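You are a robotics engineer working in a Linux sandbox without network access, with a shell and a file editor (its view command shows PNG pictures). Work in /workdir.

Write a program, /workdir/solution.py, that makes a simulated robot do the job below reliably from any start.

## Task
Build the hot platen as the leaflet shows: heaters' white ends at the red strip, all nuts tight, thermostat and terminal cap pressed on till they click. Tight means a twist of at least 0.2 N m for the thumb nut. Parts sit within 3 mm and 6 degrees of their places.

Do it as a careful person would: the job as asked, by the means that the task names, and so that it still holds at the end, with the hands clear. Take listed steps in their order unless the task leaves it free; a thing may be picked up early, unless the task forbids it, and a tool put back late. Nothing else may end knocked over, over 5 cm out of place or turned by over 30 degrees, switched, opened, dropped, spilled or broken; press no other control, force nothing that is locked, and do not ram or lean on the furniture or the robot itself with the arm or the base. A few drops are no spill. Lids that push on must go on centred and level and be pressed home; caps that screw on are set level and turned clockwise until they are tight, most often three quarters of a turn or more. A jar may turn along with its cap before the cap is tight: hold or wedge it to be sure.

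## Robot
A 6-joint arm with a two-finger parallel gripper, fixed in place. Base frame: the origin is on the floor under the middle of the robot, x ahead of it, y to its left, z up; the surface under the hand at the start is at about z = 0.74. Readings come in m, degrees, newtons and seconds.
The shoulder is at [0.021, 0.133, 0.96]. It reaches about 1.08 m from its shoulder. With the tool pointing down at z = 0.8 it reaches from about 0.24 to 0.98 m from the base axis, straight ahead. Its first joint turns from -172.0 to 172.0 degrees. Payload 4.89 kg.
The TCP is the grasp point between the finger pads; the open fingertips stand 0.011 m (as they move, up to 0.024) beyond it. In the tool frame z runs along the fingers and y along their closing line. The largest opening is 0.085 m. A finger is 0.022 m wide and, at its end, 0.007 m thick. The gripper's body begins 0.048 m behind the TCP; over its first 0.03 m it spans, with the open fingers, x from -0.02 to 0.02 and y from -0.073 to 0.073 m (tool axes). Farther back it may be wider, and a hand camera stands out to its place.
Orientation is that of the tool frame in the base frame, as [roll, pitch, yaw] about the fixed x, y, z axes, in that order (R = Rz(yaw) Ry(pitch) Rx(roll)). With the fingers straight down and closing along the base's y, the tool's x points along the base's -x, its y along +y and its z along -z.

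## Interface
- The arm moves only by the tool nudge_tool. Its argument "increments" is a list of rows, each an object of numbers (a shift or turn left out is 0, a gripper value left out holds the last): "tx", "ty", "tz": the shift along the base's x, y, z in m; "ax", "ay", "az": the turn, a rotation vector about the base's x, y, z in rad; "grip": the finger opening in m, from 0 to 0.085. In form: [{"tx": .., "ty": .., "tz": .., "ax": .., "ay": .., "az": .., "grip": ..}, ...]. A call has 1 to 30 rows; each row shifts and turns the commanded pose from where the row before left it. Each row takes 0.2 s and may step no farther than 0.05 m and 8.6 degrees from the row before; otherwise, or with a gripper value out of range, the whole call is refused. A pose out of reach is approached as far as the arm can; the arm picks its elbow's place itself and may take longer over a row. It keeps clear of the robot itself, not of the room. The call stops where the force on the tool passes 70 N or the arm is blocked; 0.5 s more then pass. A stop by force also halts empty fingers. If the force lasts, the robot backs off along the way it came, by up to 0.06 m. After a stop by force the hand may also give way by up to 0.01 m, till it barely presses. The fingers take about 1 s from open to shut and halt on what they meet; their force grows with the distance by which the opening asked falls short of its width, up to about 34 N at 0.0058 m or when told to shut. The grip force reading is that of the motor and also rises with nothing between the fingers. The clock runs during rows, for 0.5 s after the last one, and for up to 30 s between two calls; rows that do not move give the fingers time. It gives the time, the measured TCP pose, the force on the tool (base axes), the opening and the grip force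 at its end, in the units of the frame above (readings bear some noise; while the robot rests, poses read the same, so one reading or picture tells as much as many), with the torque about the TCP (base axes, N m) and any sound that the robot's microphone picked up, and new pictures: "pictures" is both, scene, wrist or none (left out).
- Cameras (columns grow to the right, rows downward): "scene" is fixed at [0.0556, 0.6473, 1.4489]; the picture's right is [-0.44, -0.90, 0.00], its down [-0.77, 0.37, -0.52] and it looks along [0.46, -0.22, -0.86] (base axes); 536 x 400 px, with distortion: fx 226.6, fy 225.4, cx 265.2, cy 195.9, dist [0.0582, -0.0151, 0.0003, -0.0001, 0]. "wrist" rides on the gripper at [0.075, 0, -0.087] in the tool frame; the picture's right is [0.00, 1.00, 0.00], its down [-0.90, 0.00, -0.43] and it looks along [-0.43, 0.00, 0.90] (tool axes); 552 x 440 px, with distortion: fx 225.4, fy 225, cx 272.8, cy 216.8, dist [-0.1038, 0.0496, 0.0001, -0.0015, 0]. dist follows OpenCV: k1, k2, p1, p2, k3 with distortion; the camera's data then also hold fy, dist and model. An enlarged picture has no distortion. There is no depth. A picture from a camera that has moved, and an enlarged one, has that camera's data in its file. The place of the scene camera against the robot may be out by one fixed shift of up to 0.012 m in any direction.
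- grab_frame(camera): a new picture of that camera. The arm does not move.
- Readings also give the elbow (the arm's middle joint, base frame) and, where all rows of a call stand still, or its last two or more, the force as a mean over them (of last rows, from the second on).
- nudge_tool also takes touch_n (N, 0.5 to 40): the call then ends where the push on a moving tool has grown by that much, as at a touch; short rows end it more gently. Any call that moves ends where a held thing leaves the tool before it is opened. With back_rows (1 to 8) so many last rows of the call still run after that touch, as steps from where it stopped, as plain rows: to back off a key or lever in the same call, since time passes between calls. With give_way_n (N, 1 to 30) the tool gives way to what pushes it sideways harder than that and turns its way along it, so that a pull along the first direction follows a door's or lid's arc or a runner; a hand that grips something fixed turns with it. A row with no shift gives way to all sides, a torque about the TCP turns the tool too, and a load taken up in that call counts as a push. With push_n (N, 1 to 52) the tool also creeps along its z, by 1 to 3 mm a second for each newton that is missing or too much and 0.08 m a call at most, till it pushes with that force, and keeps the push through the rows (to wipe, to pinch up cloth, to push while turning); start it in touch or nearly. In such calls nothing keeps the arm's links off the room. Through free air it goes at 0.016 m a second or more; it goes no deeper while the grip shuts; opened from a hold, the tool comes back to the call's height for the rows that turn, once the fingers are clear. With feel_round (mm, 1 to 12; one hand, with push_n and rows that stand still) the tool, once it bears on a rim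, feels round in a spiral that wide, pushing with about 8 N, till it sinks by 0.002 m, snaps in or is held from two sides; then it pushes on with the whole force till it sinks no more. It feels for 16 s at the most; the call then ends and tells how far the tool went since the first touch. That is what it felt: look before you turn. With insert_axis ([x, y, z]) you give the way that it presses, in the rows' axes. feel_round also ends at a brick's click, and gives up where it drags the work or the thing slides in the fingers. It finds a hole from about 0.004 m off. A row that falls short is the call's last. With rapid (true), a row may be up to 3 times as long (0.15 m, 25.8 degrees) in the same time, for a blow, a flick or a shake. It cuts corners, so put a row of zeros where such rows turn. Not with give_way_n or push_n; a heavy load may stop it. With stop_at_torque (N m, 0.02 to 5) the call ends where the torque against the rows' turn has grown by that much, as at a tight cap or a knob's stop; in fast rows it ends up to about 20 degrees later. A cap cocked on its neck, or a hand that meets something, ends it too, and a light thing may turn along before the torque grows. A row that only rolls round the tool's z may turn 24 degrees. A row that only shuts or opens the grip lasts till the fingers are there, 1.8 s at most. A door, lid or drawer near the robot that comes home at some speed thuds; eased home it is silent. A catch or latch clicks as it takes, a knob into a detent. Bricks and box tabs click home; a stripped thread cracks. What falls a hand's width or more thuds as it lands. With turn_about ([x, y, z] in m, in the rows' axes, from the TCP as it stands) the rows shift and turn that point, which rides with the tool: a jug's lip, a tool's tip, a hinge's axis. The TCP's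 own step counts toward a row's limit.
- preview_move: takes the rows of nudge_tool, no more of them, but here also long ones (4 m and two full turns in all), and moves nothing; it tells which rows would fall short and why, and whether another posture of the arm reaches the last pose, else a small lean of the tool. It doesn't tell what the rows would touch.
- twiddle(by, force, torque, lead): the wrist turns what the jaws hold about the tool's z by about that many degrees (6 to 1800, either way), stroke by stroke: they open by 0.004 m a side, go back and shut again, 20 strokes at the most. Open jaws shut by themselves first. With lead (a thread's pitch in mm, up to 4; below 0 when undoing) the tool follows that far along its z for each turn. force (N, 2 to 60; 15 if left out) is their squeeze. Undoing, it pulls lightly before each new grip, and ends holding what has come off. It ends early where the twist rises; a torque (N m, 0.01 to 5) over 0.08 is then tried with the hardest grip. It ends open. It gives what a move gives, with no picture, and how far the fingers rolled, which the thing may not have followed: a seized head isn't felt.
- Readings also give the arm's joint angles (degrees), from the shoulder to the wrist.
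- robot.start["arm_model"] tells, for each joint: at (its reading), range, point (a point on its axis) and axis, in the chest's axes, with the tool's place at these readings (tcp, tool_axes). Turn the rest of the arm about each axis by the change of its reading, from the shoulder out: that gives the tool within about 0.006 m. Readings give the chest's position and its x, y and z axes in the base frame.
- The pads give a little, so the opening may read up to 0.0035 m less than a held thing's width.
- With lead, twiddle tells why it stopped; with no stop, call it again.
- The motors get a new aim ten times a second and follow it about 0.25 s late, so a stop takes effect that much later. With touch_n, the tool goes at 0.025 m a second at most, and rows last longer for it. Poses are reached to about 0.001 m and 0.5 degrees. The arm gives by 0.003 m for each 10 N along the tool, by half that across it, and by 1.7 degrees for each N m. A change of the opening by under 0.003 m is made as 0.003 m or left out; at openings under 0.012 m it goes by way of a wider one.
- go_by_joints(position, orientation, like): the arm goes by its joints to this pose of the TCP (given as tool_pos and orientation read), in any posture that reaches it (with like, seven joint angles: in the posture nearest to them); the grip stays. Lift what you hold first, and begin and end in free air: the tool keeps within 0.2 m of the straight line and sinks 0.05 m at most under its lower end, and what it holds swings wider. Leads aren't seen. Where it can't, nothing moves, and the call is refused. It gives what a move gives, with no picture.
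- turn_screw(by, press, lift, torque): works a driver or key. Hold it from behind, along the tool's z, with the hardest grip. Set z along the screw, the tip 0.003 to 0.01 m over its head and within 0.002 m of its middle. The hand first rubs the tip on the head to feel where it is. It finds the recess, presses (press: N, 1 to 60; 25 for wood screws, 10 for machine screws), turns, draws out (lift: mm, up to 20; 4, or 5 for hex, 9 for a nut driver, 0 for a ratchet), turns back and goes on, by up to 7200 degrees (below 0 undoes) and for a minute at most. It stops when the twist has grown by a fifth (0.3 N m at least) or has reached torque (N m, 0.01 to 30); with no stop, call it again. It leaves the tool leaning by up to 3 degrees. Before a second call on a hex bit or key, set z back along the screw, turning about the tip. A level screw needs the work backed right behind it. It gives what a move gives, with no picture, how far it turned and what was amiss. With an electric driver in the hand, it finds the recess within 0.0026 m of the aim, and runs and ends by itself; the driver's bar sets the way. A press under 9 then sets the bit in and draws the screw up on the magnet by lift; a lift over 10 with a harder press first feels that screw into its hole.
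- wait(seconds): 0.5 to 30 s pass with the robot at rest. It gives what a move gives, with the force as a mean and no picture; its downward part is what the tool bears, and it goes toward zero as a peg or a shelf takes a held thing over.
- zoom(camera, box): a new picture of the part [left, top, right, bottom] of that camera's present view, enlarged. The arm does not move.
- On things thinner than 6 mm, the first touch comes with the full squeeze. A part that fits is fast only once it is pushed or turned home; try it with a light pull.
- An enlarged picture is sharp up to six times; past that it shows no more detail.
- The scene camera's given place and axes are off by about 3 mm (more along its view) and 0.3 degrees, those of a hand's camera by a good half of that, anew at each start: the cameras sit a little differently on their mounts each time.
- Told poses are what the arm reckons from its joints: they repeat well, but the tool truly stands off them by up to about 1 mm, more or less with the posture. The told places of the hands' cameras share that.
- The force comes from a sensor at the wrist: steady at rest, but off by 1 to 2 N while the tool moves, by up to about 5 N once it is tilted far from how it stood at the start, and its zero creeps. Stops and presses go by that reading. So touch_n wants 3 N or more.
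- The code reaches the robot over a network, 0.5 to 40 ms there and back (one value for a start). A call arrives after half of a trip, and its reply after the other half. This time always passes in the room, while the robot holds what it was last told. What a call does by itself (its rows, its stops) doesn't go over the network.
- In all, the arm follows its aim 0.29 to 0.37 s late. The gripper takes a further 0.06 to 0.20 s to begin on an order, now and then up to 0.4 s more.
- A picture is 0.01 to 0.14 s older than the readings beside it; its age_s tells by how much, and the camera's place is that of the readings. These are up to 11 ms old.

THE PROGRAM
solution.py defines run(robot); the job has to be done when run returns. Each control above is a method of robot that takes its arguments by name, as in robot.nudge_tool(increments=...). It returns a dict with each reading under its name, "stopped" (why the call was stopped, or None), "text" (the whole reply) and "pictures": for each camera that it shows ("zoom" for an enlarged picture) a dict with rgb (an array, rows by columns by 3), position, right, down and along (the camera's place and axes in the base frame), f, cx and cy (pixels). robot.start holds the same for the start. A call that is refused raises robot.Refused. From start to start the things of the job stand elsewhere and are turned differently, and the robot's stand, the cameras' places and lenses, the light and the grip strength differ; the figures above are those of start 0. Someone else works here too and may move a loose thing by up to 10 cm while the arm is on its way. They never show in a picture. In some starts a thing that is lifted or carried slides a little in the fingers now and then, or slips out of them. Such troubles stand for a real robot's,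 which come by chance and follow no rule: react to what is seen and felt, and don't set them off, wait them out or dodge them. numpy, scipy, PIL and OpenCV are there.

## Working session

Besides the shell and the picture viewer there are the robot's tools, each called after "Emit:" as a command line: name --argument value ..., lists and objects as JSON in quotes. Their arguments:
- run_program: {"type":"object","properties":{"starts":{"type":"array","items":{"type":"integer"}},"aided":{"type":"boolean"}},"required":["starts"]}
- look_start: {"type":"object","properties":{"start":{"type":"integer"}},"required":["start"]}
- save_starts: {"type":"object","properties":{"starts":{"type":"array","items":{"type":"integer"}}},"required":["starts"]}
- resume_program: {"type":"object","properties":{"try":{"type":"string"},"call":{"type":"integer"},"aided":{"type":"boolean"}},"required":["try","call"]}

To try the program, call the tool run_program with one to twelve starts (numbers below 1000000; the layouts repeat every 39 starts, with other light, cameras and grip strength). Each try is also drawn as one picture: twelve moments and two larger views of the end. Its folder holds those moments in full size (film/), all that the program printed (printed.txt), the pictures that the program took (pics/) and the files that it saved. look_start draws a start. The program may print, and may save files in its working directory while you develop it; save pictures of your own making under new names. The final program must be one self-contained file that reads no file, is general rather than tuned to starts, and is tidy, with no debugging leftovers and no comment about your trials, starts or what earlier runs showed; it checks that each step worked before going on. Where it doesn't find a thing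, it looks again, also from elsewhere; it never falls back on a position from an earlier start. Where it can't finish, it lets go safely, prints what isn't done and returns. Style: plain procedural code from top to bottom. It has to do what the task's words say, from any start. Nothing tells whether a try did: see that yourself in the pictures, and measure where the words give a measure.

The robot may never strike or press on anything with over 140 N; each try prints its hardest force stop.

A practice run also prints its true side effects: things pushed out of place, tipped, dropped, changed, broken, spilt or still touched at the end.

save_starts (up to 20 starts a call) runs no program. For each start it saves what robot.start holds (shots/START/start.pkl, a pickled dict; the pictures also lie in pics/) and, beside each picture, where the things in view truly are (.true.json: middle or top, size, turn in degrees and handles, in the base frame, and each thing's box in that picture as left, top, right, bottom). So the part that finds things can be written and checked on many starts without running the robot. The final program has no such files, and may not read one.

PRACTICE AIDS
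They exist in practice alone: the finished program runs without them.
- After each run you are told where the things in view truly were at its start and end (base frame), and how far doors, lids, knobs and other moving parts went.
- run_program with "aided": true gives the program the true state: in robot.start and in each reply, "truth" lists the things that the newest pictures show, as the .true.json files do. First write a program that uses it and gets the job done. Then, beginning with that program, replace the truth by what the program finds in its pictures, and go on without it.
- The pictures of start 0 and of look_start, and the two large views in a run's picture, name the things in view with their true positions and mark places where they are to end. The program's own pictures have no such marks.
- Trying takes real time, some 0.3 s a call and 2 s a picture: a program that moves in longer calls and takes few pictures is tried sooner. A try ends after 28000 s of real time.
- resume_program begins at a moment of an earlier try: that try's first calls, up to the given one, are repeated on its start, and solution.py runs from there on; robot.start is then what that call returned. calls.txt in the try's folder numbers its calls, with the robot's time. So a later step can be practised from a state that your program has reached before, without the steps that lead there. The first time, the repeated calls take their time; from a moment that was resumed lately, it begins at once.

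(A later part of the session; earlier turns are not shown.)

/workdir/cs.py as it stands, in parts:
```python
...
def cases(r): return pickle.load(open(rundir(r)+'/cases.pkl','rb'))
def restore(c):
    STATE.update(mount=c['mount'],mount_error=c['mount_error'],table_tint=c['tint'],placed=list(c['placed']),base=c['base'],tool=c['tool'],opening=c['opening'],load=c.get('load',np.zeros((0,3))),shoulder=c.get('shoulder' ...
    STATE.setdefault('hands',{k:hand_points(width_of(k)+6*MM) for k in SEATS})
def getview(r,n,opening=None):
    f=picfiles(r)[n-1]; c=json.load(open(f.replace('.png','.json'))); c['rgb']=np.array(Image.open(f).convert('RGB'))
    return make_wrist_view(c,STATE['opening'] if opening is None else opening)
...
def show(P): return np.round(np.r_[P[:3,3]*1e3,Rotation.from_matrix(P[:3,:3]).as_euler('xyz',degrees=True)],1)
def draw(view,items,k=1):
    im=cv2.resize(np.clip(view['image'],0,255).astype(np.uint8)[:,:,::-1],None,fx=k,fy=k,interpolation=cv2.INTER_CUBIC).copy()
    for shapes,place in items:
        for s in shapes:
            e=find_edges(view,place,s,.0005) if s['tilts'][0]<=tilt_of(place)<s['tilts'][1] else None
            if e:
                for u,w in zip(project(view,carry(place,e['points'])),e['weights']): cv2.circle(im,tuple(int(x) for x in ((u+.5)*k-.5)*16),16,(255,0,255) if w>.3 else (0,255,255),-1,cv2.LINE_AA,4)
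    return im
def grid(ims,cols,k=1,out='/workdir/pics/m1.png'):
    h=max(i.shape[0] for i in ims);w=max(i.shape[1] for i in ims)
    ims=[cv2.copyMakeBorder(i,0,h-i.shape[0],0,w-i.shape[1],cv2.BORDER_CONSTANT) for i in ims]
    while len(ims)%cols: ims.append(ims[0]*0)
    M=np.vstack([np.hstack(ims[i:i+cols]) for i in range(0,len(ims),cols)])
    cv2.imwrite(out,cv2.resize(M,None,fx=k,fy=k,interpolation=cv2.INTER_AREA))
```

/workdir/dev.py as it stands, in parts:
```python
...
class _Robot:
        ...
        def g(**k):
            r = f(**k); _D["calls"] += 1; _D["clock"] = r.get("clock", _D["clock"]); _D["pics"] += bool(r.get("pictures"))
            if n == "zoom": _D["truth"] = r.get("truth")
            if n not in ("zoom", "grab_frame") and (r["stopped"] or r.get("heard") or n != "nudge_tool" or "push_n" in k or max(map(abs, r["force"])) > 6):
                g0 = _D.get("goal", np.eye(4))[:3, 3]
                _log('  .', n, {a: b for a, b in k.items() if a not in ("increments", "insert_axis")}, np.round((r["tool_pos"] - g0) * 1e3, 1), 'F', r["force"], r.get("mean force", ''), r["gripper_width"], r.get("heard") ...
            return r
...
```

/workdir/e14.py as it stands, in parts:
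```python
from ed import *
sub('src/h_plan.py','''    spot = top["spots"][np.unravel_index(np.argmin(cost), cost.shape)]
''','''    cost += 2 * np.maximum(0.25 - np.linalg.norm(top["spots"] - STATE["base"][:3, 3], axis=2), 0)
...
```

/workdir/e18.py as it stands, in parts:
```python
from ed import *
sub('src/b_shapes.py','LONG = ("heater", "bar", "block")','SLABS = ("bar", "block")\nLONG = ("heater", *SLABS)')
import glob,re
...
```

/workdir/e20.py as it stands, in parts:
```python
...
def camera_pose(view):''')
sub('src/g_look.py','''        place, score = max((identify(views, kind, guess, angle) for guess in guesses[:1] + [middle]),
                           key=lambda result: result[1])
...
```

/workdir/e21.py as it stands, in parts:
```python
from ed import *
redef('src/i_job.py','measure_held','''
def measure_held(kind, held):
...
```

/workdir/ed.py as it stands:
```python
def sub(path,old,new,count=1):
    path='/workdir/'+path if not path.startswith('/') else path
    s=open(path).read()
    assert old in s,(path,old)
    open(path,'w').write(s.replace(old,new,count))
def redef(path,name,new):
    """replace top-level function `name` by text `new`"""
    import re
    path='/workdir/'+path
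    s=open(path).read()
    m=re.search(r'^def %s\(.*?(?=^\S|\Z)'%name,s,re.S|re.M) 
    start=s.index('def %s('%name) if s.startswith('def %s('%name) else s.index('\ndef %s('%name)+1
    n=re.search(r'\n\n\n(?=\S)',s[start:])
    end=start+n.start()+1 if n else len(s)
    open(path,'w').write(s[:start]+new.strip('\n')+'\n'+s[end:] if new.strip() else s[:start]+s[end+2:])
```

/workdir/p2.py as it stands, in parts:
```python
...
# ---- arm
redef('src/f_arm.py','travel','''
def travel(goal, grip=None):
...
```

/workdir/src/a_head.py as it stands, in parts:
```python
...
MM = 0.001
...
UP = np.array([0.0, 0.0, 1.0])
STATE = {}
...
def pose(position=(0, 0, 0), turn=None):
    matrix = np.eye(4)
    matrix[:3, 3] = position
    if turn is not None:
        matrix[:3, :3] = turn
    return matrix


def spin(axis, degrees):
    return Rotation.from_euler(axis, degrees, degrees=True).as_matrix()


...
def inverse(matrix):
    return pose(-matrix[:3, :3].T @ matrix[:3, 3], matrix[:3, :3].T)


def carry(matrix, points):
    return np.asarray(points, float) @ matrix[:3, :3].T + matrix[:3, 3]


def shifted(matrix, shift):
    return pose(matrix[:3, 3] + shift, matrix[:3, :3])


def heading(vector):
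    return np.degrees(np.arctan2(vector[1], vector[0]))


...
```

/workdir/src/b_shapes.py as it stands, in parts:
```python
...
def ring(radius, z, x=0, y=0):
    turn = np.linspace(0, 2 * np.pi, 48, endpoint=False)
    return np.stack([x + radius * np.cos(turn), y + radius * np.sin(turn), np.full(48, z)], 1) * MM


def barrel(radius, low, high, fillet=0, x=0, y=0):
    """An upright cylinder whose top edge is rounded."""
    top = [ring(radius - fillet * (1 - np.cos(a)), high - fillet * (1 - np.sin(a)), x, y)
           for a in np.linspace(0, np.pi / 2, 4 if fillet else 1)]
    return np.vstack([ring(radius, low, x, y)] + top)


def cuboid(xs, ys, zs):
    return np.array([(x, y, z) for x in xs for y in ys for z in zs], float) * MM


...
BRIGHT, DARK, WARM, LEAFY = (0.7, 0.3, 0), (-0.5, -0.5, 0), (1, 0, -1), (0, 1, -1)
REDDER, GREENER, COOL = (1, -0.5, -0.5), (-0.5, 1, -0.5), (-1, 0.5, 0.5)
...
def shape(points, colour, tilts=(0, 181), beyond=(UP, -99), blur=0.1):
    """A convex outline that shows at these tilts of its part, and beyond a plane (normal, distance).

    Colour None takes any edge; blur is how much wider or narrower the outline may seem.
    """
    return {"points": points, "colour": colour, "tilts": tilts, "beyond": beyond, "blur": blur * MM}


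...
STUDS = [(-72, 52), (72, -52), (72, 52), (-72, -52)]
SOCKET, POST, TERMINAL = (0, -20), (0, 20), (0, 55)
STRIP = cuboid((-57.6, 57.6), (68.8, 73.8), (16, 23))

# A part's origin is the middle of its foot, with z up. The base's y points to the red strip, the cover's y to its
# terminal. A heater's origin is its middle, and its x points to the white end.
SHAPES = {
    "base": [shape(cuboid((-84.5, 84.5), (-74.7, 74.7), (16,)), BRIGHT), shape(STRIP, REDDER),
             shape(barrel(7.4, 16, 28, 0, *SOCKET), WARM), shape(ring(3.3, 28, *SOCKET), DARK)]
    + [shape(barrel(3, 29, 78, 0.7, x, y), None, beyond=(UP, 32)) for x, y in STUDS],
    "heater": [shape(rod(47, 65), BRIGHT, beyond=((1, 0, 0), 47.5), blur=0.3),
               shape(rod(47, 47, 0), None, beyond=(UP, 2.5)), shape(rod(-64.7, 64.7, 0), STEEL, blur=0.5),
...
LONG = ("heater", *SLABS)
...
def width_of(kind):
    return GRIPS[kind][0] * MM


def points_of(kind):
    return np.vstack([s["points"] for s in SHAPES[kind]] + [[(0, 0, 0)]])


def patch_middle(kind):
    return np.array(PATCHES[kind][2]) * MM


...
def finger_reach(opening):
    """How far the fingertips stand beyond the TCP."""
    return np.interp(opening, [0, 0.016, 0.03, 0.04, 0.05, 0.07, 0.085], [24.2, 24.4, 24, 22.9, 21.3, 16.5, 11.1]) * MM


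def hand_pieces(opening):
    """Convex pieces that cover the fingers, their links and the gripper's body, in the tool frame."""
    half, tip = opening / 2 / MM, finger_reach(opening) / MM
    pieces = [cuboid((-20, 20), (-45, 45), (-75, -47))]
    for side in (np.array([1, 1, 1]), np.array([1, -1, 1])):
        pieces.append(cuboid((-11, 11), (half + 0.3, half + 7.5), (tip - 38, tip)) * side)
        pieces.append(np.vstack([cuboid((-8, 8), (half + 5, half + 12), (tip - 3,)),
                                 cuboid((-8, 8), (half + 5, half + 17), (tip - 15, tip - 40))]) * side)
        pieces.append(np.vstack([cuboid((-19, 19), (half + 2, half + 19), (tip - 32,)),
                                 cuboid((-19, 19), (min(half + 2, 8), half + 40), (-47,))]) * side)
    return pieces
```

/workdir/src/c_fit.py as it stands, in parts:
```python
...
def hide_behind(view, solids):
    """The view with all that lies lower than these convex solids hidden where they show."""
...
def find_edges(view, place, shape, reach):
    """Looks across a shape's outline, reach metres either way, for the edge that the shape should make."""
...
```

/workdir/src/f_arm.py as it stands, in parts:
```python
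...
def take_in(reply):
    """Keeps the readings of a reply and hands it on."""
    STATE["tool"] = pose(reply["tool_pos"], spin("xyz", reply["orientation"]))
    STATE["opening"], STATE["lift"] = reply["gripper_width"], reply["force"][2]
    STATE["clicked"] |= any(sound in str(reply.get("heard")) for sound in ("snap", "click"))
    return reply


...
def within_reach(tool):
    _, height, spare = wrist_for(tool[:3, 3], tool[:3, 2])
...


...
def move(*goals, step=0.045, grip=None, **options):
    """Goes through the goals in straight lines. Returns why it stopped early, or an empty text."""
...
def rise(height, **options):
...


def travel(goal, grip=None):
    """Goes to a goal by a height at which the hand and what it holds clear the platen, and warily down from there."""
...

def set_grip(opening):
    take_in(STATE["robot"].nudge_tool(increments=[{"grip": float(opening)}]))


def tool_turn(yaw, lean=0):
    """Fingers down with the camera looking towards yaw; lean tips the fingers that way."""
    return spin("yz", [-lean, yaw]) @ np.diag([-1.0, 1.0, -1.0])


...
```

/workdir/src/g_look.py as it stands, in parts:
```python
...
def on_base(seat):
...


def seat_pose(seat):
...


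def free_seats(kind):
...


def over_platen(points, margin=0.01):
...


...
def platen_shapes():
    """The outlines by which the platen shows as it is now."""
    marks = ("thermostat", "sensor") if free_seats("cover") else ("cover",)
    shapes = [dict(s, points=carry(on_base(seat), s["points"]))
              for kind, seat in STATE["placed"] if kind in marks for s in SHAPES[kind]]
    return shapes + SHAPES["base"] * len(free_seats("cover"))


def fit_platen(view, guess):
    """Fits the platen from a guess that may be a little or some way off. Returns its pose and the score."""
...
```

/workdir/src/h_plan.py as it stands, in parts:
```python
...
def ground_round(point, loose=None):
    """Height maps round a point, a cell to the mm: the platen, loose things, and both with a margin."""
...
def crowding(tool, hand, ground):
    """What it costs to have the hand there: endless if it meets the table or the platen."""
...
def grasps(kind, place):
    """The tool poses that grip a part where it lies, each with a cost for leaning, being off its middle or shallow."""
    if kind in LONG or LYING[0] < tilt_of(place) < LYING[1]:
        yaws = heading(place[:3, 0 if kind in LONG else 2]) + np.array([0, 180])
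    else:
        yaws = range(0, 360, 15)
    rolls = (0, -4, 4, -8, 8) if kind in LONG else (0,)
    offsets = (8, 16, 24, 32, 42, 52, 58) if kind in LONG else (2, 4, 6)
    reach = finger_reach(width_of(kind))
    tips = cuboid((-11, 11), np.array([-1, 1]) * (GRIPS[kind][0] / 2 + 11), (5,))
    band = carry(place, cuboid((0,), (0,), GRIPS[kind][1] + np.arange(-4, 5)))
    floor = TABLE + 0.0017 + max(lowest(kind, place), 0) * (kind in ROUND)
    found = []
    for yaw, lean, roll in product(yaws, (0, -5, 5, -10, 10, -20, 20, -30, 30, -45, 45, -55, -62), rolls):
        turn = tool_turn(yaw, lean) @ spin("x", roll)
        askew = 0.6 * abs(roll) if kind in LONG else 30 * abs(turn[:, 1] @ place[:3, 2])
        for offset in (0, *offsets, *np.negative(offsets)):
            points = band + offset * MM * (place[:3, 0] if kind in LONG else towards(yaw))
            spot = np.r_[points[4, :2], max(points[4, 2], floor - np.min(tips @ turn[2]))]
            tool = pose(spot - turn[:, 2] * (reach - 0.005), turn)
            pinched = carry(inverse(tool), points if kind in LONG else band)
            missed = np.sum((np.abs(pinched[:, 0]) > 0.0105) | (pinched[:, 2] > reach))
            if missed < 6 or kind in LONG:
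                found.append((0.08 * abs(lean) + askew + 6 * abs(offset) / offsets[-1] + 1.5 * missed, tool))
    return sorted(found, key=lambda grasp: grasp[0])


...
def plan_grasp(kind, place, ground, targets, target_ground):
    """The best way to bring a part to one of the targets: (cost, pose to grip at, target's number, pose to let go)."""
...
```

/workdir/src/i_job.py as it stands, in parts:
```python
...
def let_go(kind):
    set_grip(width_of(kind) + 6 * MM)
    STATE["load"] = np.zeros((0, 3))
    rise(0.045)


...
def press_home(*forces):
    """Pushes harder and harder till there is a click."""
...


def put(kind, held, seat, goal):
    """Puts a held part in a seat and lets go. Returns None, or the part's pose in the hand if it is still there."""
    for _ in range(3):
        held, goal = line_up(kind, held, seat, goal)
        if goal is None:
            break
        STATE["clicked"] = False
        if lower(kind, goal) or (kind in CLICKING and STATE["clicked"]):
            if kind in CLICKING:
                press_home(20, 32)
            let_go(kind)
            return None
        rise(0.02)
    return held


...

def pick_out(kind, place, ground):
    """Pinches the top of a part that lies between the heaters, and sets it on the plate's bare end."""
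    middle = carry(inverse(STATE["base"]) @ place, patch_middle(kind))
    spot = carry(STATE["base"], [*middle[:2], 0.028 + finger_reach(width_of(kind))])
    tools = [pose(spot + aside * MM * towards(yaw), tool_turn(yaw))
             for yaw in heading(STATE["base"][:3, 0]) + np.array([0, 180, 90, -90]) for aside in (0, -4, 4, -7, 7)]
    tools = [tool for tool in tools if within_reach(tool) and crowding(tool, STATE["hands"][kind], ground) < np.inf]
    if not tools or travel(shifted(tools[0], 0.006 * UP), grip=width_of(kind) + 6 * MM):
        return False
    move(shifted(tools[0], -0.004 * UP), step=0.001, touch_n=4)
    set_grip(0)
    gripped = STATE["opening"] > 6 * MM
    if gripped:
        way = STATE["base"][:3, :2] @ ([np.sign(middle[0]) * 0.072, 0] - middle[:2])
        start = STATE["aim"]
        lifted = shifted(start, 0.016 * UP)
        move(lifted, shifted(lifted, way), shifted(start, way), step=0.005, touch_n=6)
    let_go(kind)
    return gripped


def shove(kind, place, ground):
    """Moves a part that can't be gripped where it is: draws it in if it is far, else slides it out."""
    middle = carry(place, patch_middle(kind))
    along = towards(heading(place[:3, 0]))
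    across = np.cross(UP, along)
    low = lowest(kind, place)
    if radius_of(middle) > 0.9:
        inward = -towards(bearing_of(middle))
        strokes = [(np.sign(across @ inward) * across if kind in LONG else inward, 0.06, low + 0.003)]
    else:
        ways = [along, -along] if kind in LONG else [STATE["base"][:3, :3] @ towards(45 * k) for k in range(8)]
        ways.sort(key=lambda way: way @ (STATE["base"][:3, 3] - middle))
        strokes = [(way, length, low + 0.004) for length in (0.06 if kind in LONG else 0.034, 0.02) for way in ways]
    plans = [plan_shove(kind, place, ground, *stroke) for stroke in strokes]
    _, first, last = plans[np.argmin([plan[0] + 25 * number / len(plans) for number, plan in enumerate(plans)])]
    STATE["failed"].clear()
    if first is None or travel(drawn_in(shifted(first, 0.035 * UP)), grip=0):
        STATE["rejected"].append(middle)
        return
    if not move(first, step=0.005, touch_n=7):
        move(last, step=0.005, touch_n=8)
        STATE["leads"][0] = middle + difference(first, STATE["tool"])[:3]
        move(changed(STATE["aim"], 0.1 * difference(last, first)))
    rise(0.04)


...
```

View /workdir/pics/m1.png

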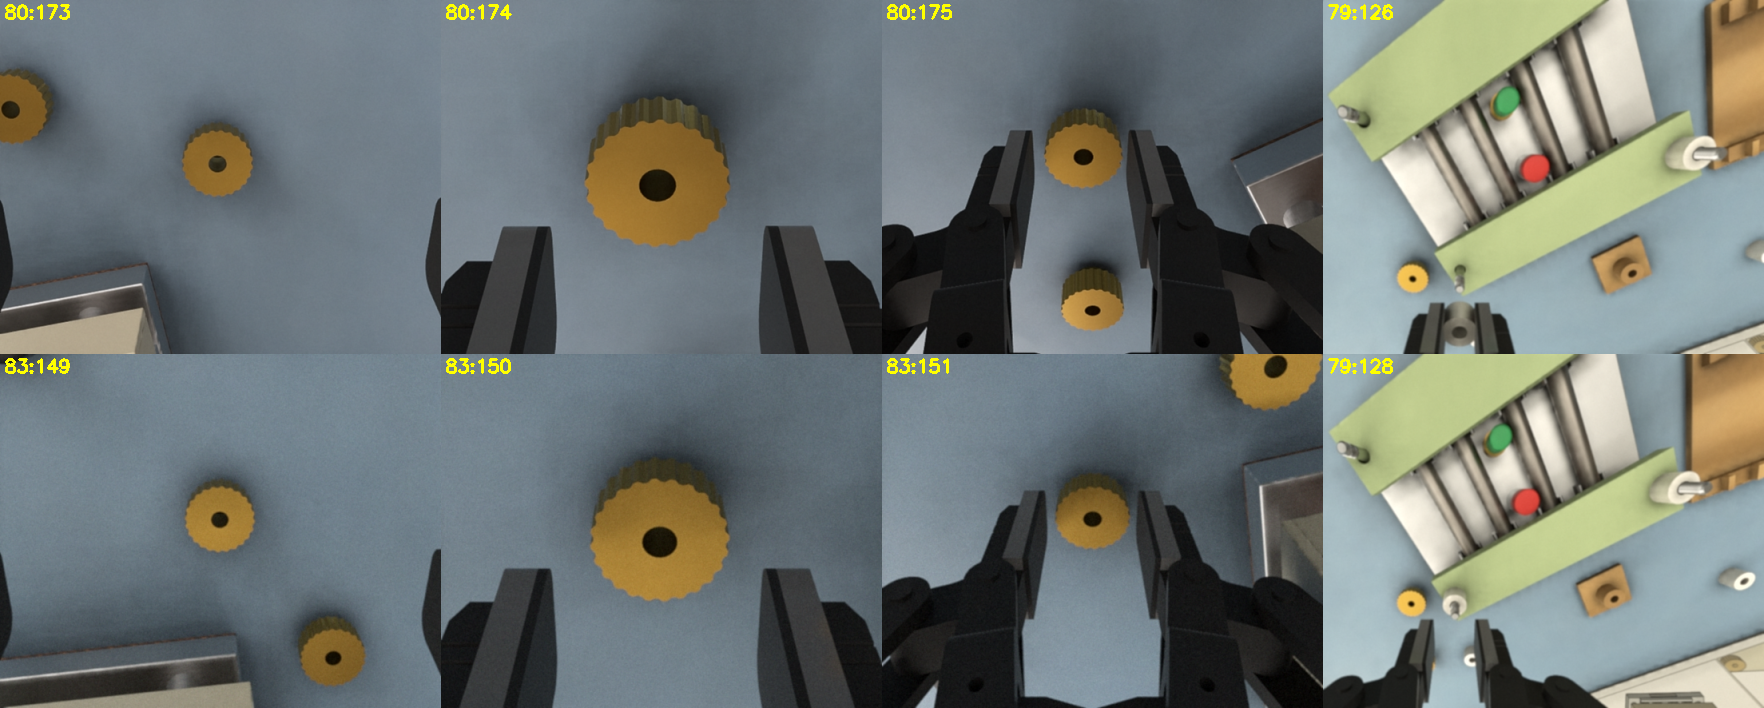

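```bash
cd /workdir; cat > t42.py <<'EOF'
from cs import *
import glob,re
def near(c,tool):
    out=[]
    for k,seat in c['placed']:
        if k in('cover','nut'):
            P=points_of(k) if k=='nut' else np.vstack([cuboid(np.arange(-90,91,2),(-80,80),(27,)),cuboid((-90,90),np.arange(-80,81,2),(27,))])
            q=carry(inverse(tool)@seat_pose(seat),P)/MM; q=q[(np.abs(q[:,0])<22)&(np.abs(q[:,1])<72)]
            if len(q): out.append((k,q[np.argmin(np.abs(q[:,1])+q[:,2])].round(),q[np.argmin(np.abs(q[:,0]))].round()))
    return out
for d in sorted(glob.glob('runs/04[12]*')+glob.glob('runs/01[89]*')+glob.glob('runs/020*')):
    r=d.split('/')[1]
    for c in cases(r):
        if c['name']=='refit' and c['args'][0] in('nut','cap'):
            restore(c); tool=shifted(c['tool'],-0.035*UP); o=near(c,tool)
            if o: print(r,c['pic'],o)
EOF
python t42.py
```

```text
018_start10 149 [('cover', array([ 21.,  61., -38.]), array([  0.,  66., -38.]))]
018_start10 183 [('cover', array([ 16.,  71., -37.]), array([ 14.,  72., -37.]))]
018_start14 139 [('cover', array([ 21.,  60., -37.]), array([ 10.,  71., -37.]))]
018_start4 138 [('cover', array([-10.,  68., -39.]), array([-10.,  70., -39.]))]
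018_start7 202 [('cover', array([ 21.,  46., -38.]), array([ 19.,  49., -38.]))]
019_start0 143 [('cover', array([ 20.,  68., -37.]), array([  5.,  72., -37.]))]
019_start0 163 [('cover', array([-21.,  71., -37.]), array([-21.,  71., -37.]))]
019_start0 173 [('cover', array([ 22.,  50., -37.]), array([ 10.,  71., -37.]))]
019_start12 156 [('cover', array([ 21.,  69., -38.]), array([ 16.,  72., -38.]))]
019_start13 154 [('cover', array([ 21.,  50., -38.]), array([  0.,  71., -39.]))]
019_start13 164 [('cover', array([-16.,  71., -39.]), array([-16.,  71., -39.]))]
019_start15 148 [('cover', array([ 22.,  57., -38.]), array([ 14.,  70., -38.]))]
019_start2 154 [('cover', array([-22.,  54., -37.]), array([-11.,  71., -37.]))]
019_start2 164 [('cover', array([-11.,  50., -37.]), array([ -0.,  69., -37.]))]
019_start5 141 [('cover', array([ 22.,  47., -40.]), array([  1.,  59., -40.]))]
019_start5 151 [('cover', array([-22.,  44., -39.]), array([-15.,  71., -39.]))]
019_start5 161 [('cover', array([ 21.,  55., -39.]), array([ -0.,  61., -39.])), ('nut', array([ 14.,  63., -54.]), array([  2.,  71., -54.]))]
019_start6 176 [('cover', array([ 21.,  59., -39.]), array([ -0.,  64., -39.])), ('nut', array([ 16.,  66., -54.]), array([  6.,  71., -44.]))]
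020_start19 163 [('cover', array([-21.,  36.,  30.]), array([-0., 48., 30.]))]
020_start19 205 [('cover', array([-21., -24.,  30.]), array([  0., -45.,  30.])), ('nut', array([ 21., -26.,  15.]), array([ 17., -35.,  15.]))]
020_start87 200 [('cover', array([ 22.,  58., -39.]), array([  1.,  63., -39.]))]
020_start87 205 [('cover', array([-22., -68.,  11.]), array([-19.,  72.,  16.]))]
020_start91 218 [('cover', array([-22., -10.,  30.]), array([  1., -33.,  30.]))]
020_start91 225 [('cover', array([ 22.,  48., -38.]), array([  1.,  69., -38.]))]
020_start91 232 [('cover', array([  3.,  71., -37.]), array([  1.,  72., -37.]))]
020_start91 243 [('cover', array([20., 66., 30.]), array([ 0., 66., 30.]))]
020_start91 254 [('cover', array([-22., -38.,  29.]), array([ -1., -44.,  29.])), ('nut', array([-21.,  -8.,  14.]), array([-18., -17.,  24.]))]
041_start39 130 [('cover', array([ 21.,  68., -39.]), array([  5.,  72., -39.]))]
041_start39 160 [('cover', array([ 22.,  51., -39.]), array([ 10.,  72., -39.]))]
041_start41 157 [('cover', array([ -8.,  49., -37.]), array([ -0.,  62., -37.]))]
041_start43 149 [('cover', array([ -9.,  68., -38.]), array([ -9.,  70., -38.]))]
041_start44 138 [('cover', array([ 21.,  57., -39.]), array([ -0.,  62., -39.]))]
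041_start44 148 [('cover', array([-22.,  49., -38.]), array([-15.,  72., -38.]))]
041_start44 158 [('cover', array([ 22.,  65., -40.]), array([ 18.,  72., -40.]))]
041_start47 170 [('cover', array([-22.,  56., -36.]), array([-17.,  71., -36.]))]
041_start48 130 [('cover', array([ 21.,  58., -38.]), array([ -1.,  63., -38.]))]
041_start53 159 [('cover', array([ 21.,  58., -38.]), array([  8.,  71., -38.]))]
041_start54 153 [('cover', array([ 21.,  59., -38.]), array([ 14.,  71., -38.]))]
041_start54 173 [('cover', array([ 21.,  71., -38.]), array([ 21.,  71., -38.]))]
042_start135 134 [('cover', array([  3.,  66., -38.]), array([ -1.,  68., -38.]))]
042_start135 144 [('cover', array([-22.,  59., -38.]), array([-19.,  71., -38.]))]
042_start78 138 [('cover', array([ 20.,  67., -38.]), array([  1.,  72., -38.]))]
042_start78 148 [('cover', array([ 21.,  52., -38.]), array([ 10.,  71., -37.]))]
042_start80 174 [('cover', array([-10.,  48., -37.]), array([ -0.,  64., -38.]))]
042_start80 190 [('cover', array([ 22.,  70., -38.]), array([ 20.,  71., -38.]))]
042_start83 130 [('cover', array([ 22.,  56., -38.]), array([  1.,  62., -38.]))]
042_start83 150 [('cover', array([ 17.,  49., -39.]), array([ -0.,  54., -39.]))]
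042_start84 181 [('cover', array([ 22.,  61., -37.]), array([  3.,  72., -37.]))]
042_start85 145 [('cover', array([ 22.,  46., -38.]), array([ 20.,  49., -38.]))]
042_start90 174 [('cover', array([ 20.,  62., -37.]), array([ 16.,  63., -37.]))]
```

```bash
cd /workdir; cat > t43.py <<'EOF'
from cs import *
ims=[]
for r,p in (('042_start79',128),('041_start47',127),('041_start48',113)):
    c=[c for c in cases(r) if c['pic']==p and c['name']=='track_base'][0]; restore(c); v=getview(r,p); g=STATE['base']
    P,s=fit_platen(v,g); print(s,show(inverse(g)@P))
    v=hide_behind(v,[carry(g@on_base(seat),points_of(k)) for k,seat in STATE['placed'] if k in('bar','block','spacer','nut')])
    print([(len(e['weights']),round(float(e['weights'].mean()),1)) if e else None for e in (find_edges(v,P,sh,.0005) for sh in platen_shapes() if sh['tilts'][0]==0)])
    ims.append(draw(v,[(platen_shapes(),P)],2))
grid(ims,3,.55)
EOF
python t43.py
```

```text
0.44036697247706424 [-0.2  0.   0.  -0.  -0.   0.1]
[(36, 1.0), (35, 1.0), (27, 1.0), None, (35, 0.6), (24, 0.0), (24, 1.0), (25, 1.0), (12, 1.0), None]
0.5 [-0.1  0.2  0.   0.  -0.  -0.1]
[(49, 1.0), (39, 0.8), (10, 1.0), None, (39, 0.6), (24, 0.0), None, (17, 1.0), (22, 1.0), None]
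0.5047446468472481 [-0.  -0.2  0.   0.  -0.   0.1]
[(42, 1.0), (35, 0.7), (60, 0.9), None, (24, 0.5), (24, 0.1), (23, 1.0), (14, 1.0), (18, 1.0), None]
```

View /workdir/pics/m1.png

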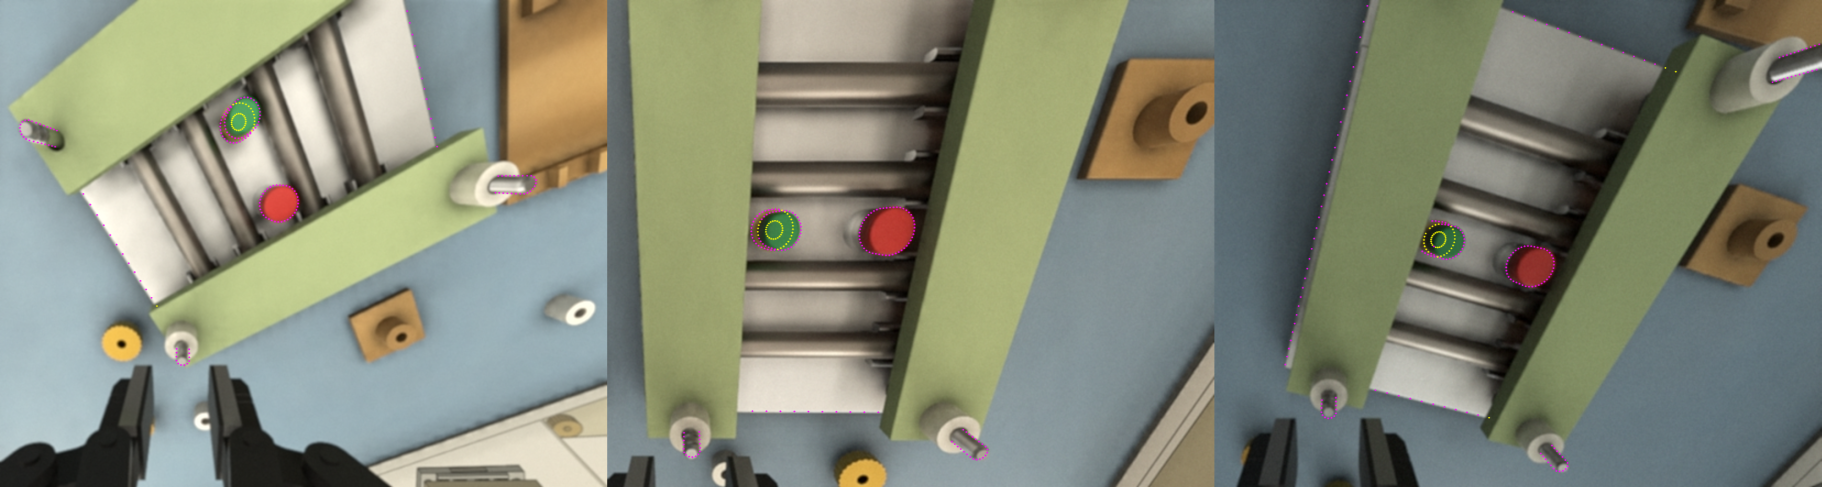

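```bash
cd /workdir; cat > e22.py <<'EOF'
from ed import *
sub('src/b_shapes.py','''    "base": [shape(cuboid((-84.5, 84.5), (-74.7, 74.7), (16,)), BRIGHT), shape(STRIP, REDDER),
             shape(barrel(7.4, 16, 28, 0, *SOCKET), WARM), shape(ring(3.3, 28, *SOCKET), DARK)]
    + [shape(barrel(3, 29, 78, 0.7, x, y), None, beyond=(UP, 32)) for x, y in STUDS],
''','''    "base": PLATE + [shape(barrel(7.4, 16, 28, 0, *SOCKET), WARM), shape(ring(3.3, 28, *SOCKET), DARK)],
''')
sub('src/b_shapes.py','''(68.8, 73.8), (16, 23))
''','''(68.8, 73.8), (16, 23))
PLATE = [shape(cuboid((-84.5, 84.5), (-74.7, 74.7), (16,)), BRIGHT), shape(STRIP, REDDER),
         *(shape(barrel(3, 29, 78, 0.7, x, y), None, beyond=(UP, 32)) for x, y in STUDS)]
''')
sub('src/g_look.py','''    return shapes + SHAPES["base"] * len(free_seats("cover"))''','''    return shapes + (SHAPES["base"] if free_seats("sensor") else PLATE if free_seats("cover") else [])''')
sub('src/b_shapes.py','(half + 2, half + 19), (tip - 32,)','(half + 2, half + 21), (tip - 32,)')
sub('src/b_shapes.py','half + 40), (-47,)','half + 44), (-47,)')
redef('src/f_arm.py','set_grip','''
def set_grip(opening):
    """Opens or shuts the fingers. A stop by force cancels the order, so then it is given again."""
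    for _ in range(3):
        if not take_in(STATE["robot"].nudge_tool(increments=[{"grip": float(opening)}]))["stopped"]:
            return
        STATE["aim"] = STATE["tool"]
''')
sub('src/i_job.py','''                press_home(20, 32)
''','''                press_home(20, 32)
            if kind == "heater":
                rise(MM)
''')
redef('src/i_job.py','pick_out','''
def pick_out(kind, place, ground):
    """Pinches the top of a part that lies between the heaters, and sets it down clear of them."""
    middle = carry(inverse(STATE["base"]) @ place, patch_middle(kind))
    yaws = heading(STATE["base"][:3, 0]) + np.array([90, -90] if kind == "heater" else [0, 180, 90, -90])
    pinches = [(roll, middle[2] - 0.002) for roll in (22, -22) if kind == "heater"] + [(0, 0.028)]
    tools = [pose(carry(STATE["base"], [*middle[:2], height]), tool_turn(yaw) @ spin("x", roll))
             @ pose([aside * MM, 0, -finger_reach(width_of(kind))])
             for (roll, height), yaw, aside in product(pinches, yaws, (0, 4, -4, 7, -7))]
    tools = [tool for tool in tools if within_reach(tool) and crowding(tool, STATE["hands"][kind], ground) < np.inf]
    if not tools or travel(shifted(tools[0], 0.006 * UP), grip=width_of(kind) + 6 * MM):
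        return False
    move(shifted(tools[0], -0.004 * UP), step=0.001, touch_n=4)
    set_grip(0)
    gripped = STATE["opening"] > 6 * MM
    if gripped:
        way = STATE["base"][:3, :2] @ ([np.sign(middle[0]) * 0.072, 0] - middle[:2])
        start = STATE["aim"]
        lifted = shifted(start, 0.016 * UP)
        move(lifted, shifted(lifted, way), shifted(start, way), step=0.005, touch_n=6)
    let_go(kind)
    return gripped
''')
EOF
cp src/i_job.py /tmp/i_job_before.py; python e22.py; cat > t44.py <<'EOF'
from cs import *
r='042_start95'
for p in (48,52,111):
    c=[c for c in cases(r) if c['pic']==p and c['name']=='inspect'][0]; restore(c); P=c['result']; print(p,show(inverse(STATE['base'])@P),[s[0] for k,s in STATE['placed']])
    g=ground_round(P[:3,3])
    for roll in (-30,-25,-20,-15,-10,0,10,15,20,25,30):
        best=[]
        for off in (0,-3,3,-6,6,-10,10):
            ok=[d for d in np.arange(-4,5,.5) if crowding(pose(P[:3,3]+off*MM*P[:3,0],tool_turn(heading(P[:3,0])+180)@spin('x',roll))@pose([0,0,(d-24.4)*MM]),STATE['hands']['heater'],g)<np.inf]
            best.append(max(ok,default=-9))
        print('  ',roll,np.array(best))
EOF
python t44.py
```

```text
48 [31.7  8.8 27.7 -0.  -1.6 91. ] [-46.8, 46.8]
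   -30 [-4.  -0.5 -9.   4.5 -9.   4.5 -9. ]
   -25 [ 1.   4.  -2.5  4.5 -2.5  4.5 -0.5]
   -20 [3.  4.  1.5 4.  2.  3.5 1.5]
   -15 [3.  3.  3.5 3.  3.5 2.5 3.5]
   -10 [2.  2.  2.5 2.  2.5 1.5 2.5]
   0 [0.  0.  0.  0.  0.5 0.  0.5]
   10 [-3.  -3.  -2.5 -3.  -2.5 -3.  -2.5]
   15 [-9. -9. -4. -9. -4. -9. -4.]
   20 [-9 -9 -9 -9 -9 -9 -9]
   25 [-9 -9 -9 -9 -9 -9 -9]
   30 [-9 -9 -9 -9 -9 -9 -9]
52 [33.1 -1.6 26.   0.  -0.2 90.1] [-46.8, 46.8]
   -30 [ 3.   2.5  3.  -9.   3.  -9.  -9. ]
   -25 [ 2.5  2.5  2.5 -1.5  3.  -3.5 -1. ]
   -20 [2.  2.  2.5 2.  2.5 1.  2.5]
   -15 [1.5 1.  1.5 1.  1.5 1.  1.5]
   -10 [0.5 0.5 0.5 0.5 0.5 0.5 0.5]
   0 [-1.5 -1.5 -1.5 -1.5 -1.5 -1.5 -1.5]
   10 [-9 -9 -9 -9 -9 -9 -9]
   15 [-9 -9 -9 -9 -9 -9 -9]
   20 [-9 -9 -9 -9 -9 -9 -9]
   25 [-9 -9 -9 -9 -9 -9 -9]
   30 [-9 -9 -9 -9 -9 -9 -9]
111 [32.9 -2.  26.   0.  -1.  90.4] [-46.8, 46.8, -17.6]
   -30 [ 3. -3.  3. -9.  3. -9. -9.]
   -25 [ 3.5  1.5  3.5 -3.5  3.5 -3.5 -1. ]
   -20 [2.5 2.  2.5 1.  2.5 0.5 2.5]
   -15 [1.5 1.  1.5 1.  1.5 1.  1.5]
   -10 [0.5 0.5 0.5 0.  0.5 0.  0.5]
   0 [-1.5 -1.5 -1.5 -1.5 -1.5 -1.5 -1.5]
   10 [-9 -9 -9 -9 -9 -9 -9]
   15 [-9 -9 -9 -9 -9 -9 -9]
   20 [-9 -9 -9 -9 -9 -9 -9]
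   25 [-9 -9 -9 -9 -9 -9 -9]
   30 [-9 -9 -9 -9 -9 -9 -9]
```

```bash
cd /workdir; cat > e23.py <<'EOF'
from ed import *
s=open('/tmp/i_job_before.py').read(); a=s.index('def pick_out'); redef('src/i_job.py','pick_out',s[a:s.index('def shove')])
sub('src/h_plan.py','''    rolls = (0, -4, 4, -8, 8) if kind in LONG else (0,)
''','''    pinches = [(roll, 5) for roll in ((0, -4, 4, -8, 8) if kind in LONG else (0,))]
    if kind == "heater" and over_platen(place[:3, 3]):
        # Between two seats it can be had only slantwise, or by its very top.
        pinches += [(22, 3), (-22, 3), (0, -1)]
''')
sub('src/h_plan.py','''for yaw, lean, roll in product(yaws, (0, -5, 5, -10, 10, -20, 20, -30, 30, -45, 45, -55, -62), rolls):''','''for yaw, lean, (roll, depth) in product(yaws, (0, -5, 5, -10, 10, -20, 20, -30, 30, -45, 45, -55, -62), pinches):''')
sub('src/h_plan.py','''askew = 0.6 * abs(roll) if''','''askew = 0.6 * abs(roll) + (5 - depth) ** 2 if''')
sub('src/h_plan.py','(reach - 0.005)','(reach - depth * MM)')
EOF
python e23.py; cat > t45.py <<'EOF'
from cs import *
import time
r='042_start95'
for p in (48,52,111,152,192,229,274,467):
    c=[c for c in cases(r) if c['pic']==p and c['name']=='inspect'][0]; restore(c); P=c['result']; g=ground_round(P[:3,3]); t=time.time()
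    pl=plan_grasp('heater',P,g,[seat_pose(s) for s in free_seats('heater')],g)
    print(p,show(inverse(STATE['base'])@P),pl[0],pl[1] is not None and show(inverse(pl[1])@P),round(time.time()-t,1))
EOF
python t45.py; python mkres.py 042_start95 52 1
```

```text
48 [31.7  8.8 27.7 -0.  -1.6 91. ] 22.920947283135067 [  -0.     0.4   22.3 -158.     1.5 -179.4] 0.4
52 [33.1 -1.6 26.   0.  -0.2 90.1] 22.35322339601537 [  -0.     0.4   22.3 -158.     0.2 -179.9] 0.4
111 [32.9 -2.  26.   0.  -1.  90.4] 22.368030768423715 [  -0.     0.4   22.3 -158.     1.  -179.6] 0.4
152 [33.  -1.1 25.1  0.  -0.1 90.1] inf False 0.6
192 [32.9 -1.3 26.1  0.  -0.5 90.2] 22.419530040374973 [  -0.     0.4   22.3 -158.     0.5 -179.8] 0.4
229 [33.2 -1.2 26.4  0.  -0.3 90. ] 22.38287077865759 [  -0.     0.4   22.3 -158.     0.3 -179.9] 0.4
274 [33.5 -1.3 25.6  0.  -0.2 90.1] 22.39033733545695 [  -0.     0.4   22.3 -158.     0.2 -179.9] 0.4
467 [33.  -0.6 21.5  0.1 -5.  90.1] inf False 0.5
1901 solution.py
call 138 heater [0.432 0.484 0.768]
```

```bash
cd /workdir; python - <<'EOF'
from ed import *
sub('src/h_plan.py','[(22, 3), (-22, 3), (0, -1)]','[*product((22, -22), (3, 2)), (0, 0), (0, -1), (0, -2)]')
EOF
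python t45.py; python mkres.py 042_start95 52 1
```

```text
48 [31.7  8.8 27.7 -0.  -1.6 91. ] 22.920947283135067 [  -0.     0.4   22.3 -158.     1.5 -179.4] 0.5
52 [33.1 -1.6 26.   0.  -0.2 90.1] 22.35322339601537 [  -0.     0.4   22.3 -158.     0.2 -179.9] 0.5
111 [32.9 -2.  26.   0.  -1.  90.4] 22.368030768423715 [  -0.     0.4   22.3 -158.     1.  -179.6] 0.5
152 [33.  -1.1 25.1  0.  -0.1 90.1] 28.47343178333731 [  -0.     0.4   23.3 -158.     0.1 -180. ] 0.6
192 [32.9 -1.3 26.1  0.  -0.5 90.2] 22.419530040374973 [  -0.     0.4   22.3 -158.     0.5 -179.8] 0.5
229 [33.2 -1.2 26.4  0.  -0.3 90. ] 22.38287077865759 [  -0.     0.4   22.3 -158.     0.3 -179.9] 0.4
274 [33.5 -1.3 25.6  0.  -0.2 90.1] 22.39033733545695 [  -0.     0.4   22.3 -158.     0.2 -179.9] 0.5
467 [33.  -0.6 21.5  0.1 -5.  90.1] inf False 0.8
1901 solution.py
call 138 heater [0.432 0.484 0.768]
```

Emit:
resume_program --try "042_start95" --call 138 --aided true

```text
start 95: the program ran to its end; ended at 263 s after 29 calls; force stops 1, the hardest at 70 N; side effects: none; picture: runs/043_start95/film.png
truly, at the start (base frame, m): cartridge heater middle [0.269, 0.801, 0.75], turned 37.0 degrees; cartridge heater middle [0.343, 0.751, 0.758], turned -36.0 degrees; cartridge heater middle [0.372, 0.73, 0.758], turned -36.0 degrees; cartridge heater middle [0.402, 0.709, 0.758], turned -36.0 degrees; heat sensor middle [0.247, 0.544, 0.746], turned 104.0 degrees; copper clamp bar middle [0.24, 0.617, 0.745], turned -62.0 degrees; insulating block middle [0.161, 0.579, 0.746], turned 124.0 degrees; copper clamp bar middle [0.059, 0.777, 0.745], turned -179.0 degrees; insulating block middle [0.24, 0.921, 0.746], turned -27.0 degrees; platen cover middle [0.828, 0.332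, 0.767], turned -32.0 degrees; white spacer middle [0.612, 0.583, 0.747], turned -167.0 degrees; white spacer middle [0.299, 0.492, 0.747], turned 103.0 degrees; safety thermostat middle [0.526, 0.685, 0.749], turned -58.0 degrees; terminal cap middle [0.398, 0.307, 0.749], turned 10.0 degrees; thumb nut middle [0.303, 0.415, 0.747], turned 163.0 degrees; thumb nut middle [0.527, 0.337, 0.747], turned 142.0 degrees
truly, at the end (base frame, m): cartridge heater middle [0.406, 0.532, 0.762], turned -47.0 degrees; cartridge heater middle [0.343, 0.751, 0.758], turned -36.0 degrees; cartridge heater middle [0.452, 0.484, 0.762], turned -47.0 degrees; cartridge heater middle [0.386, 0.554, 0.762], turned -47.0 degrees; heat sensor middle [0.247, 0.544, 0.746], turned 104.0 degrees; copper clamp bar middle [0.24, 0.617, 0.745], turned -62.0 degrees; insulating block middle [0.161, 0.579, 0.746], turned 124.0 degrees; copper clamp bar middle [0.059, 0.777, 0.745], turned -179.0 degrees; insulating block middle [0.24, 0.921, 0.746], turned -27.0 degrees; platen cover middle [0.828, 0.332, 0.767], turned -32.0 degrees; white spacer middle [0.612, 0.583, 0.747], turned -167.0 degrees; white spacer middle [0.299, 0.492, 0.747], turned 103.0 degrees; safety thermostat middle [0.526, 0.685, 0.749], turned -58.0 degrees; terminal cap middle [0.398, 0.307, 0.749], turned 10.0 degrees; thumb nut middle [0.303, 0.415, 0.747], turned 163.0 degrees; thumb nut middle [0.527, 0.337, 0.747], turned 142.0 degrees
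[('heater', 1), ('thermostat', 1), ('sensor', 1), ('bar', 2), ('block', 2), ('spacer', 4), ('cover', 1), ('nut', 4), ('cap', 1)]
```

```bash
cd /workdir && ls && wc -l src/*.py && cat build.sh
```

```text
__pycache__
b1.txt
b2.txt
ba0.py
bench.py
build.sh
cross.py
cs.py
dev.py
drop.py
e1.py
e10.py
e11.py
e12.py
e13.py
e14.py
e15.py
e16.py
e17.py
e18.py
e19.py
e2.py
e20.py
e21.py
e22.py
e23.py
e3.py
e4.py
e5.py
e6.py
e7.py
e8.py
e9.py
ed.py
exp1.py
exp2.py
exp3.py
exp_head.py
geo.py
keep.sh
kept
lg.sh
lib0.py
meas.py
meas2.py
mkres.py
modeA.py
modeB.py
mont.py
mount1.npy
off.py
p1.py
p2.py
p3.py
p4.py
p5.py
pics
pm.py
pq.py
resume.py
runs
shots
slips.py
sm.py
solution.py
src
src_v1
src_v2
src_v3
src_v4
start0
stop_nut.py
t1.py
t10.py
t11.py
t12.py
t13.py
t14.py
t15.py
t16.py
t17.py
t18.py
t19.py
t2.py
t20.py
t21.py
t22.py
t23.py
t24.py
t25.py
t26.py
t27.py
t28.py
t29.py
t3.py
t30.py
t31.py
t32.py
t33.py
t34.py
t35.py
t36.py
t37.py
t38.py
t39.py
t4.py
t40.py
t41.py
t42.py
t43.py
t44.py
t45.py
t5.py
t6.py
t7.py
t8.py
t9.py
   70 src/a_head.py
  166 src/b_shapes.py
  173 src/c_fit.py
   17 src/d_view.py
  245 src/e_find.py
  178 src/f_arm.py
  282 src/g_look.py
  203 src/h_plan.py
  432 src/i_job.py
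 1766 total
#!/bin/bash
cd /workdir
cat src/*.py > solution.py
for extra in "$@"; do cat $extra.py >> solution.py; done
python -m py_compile solution.py && wc -l solution.py
```

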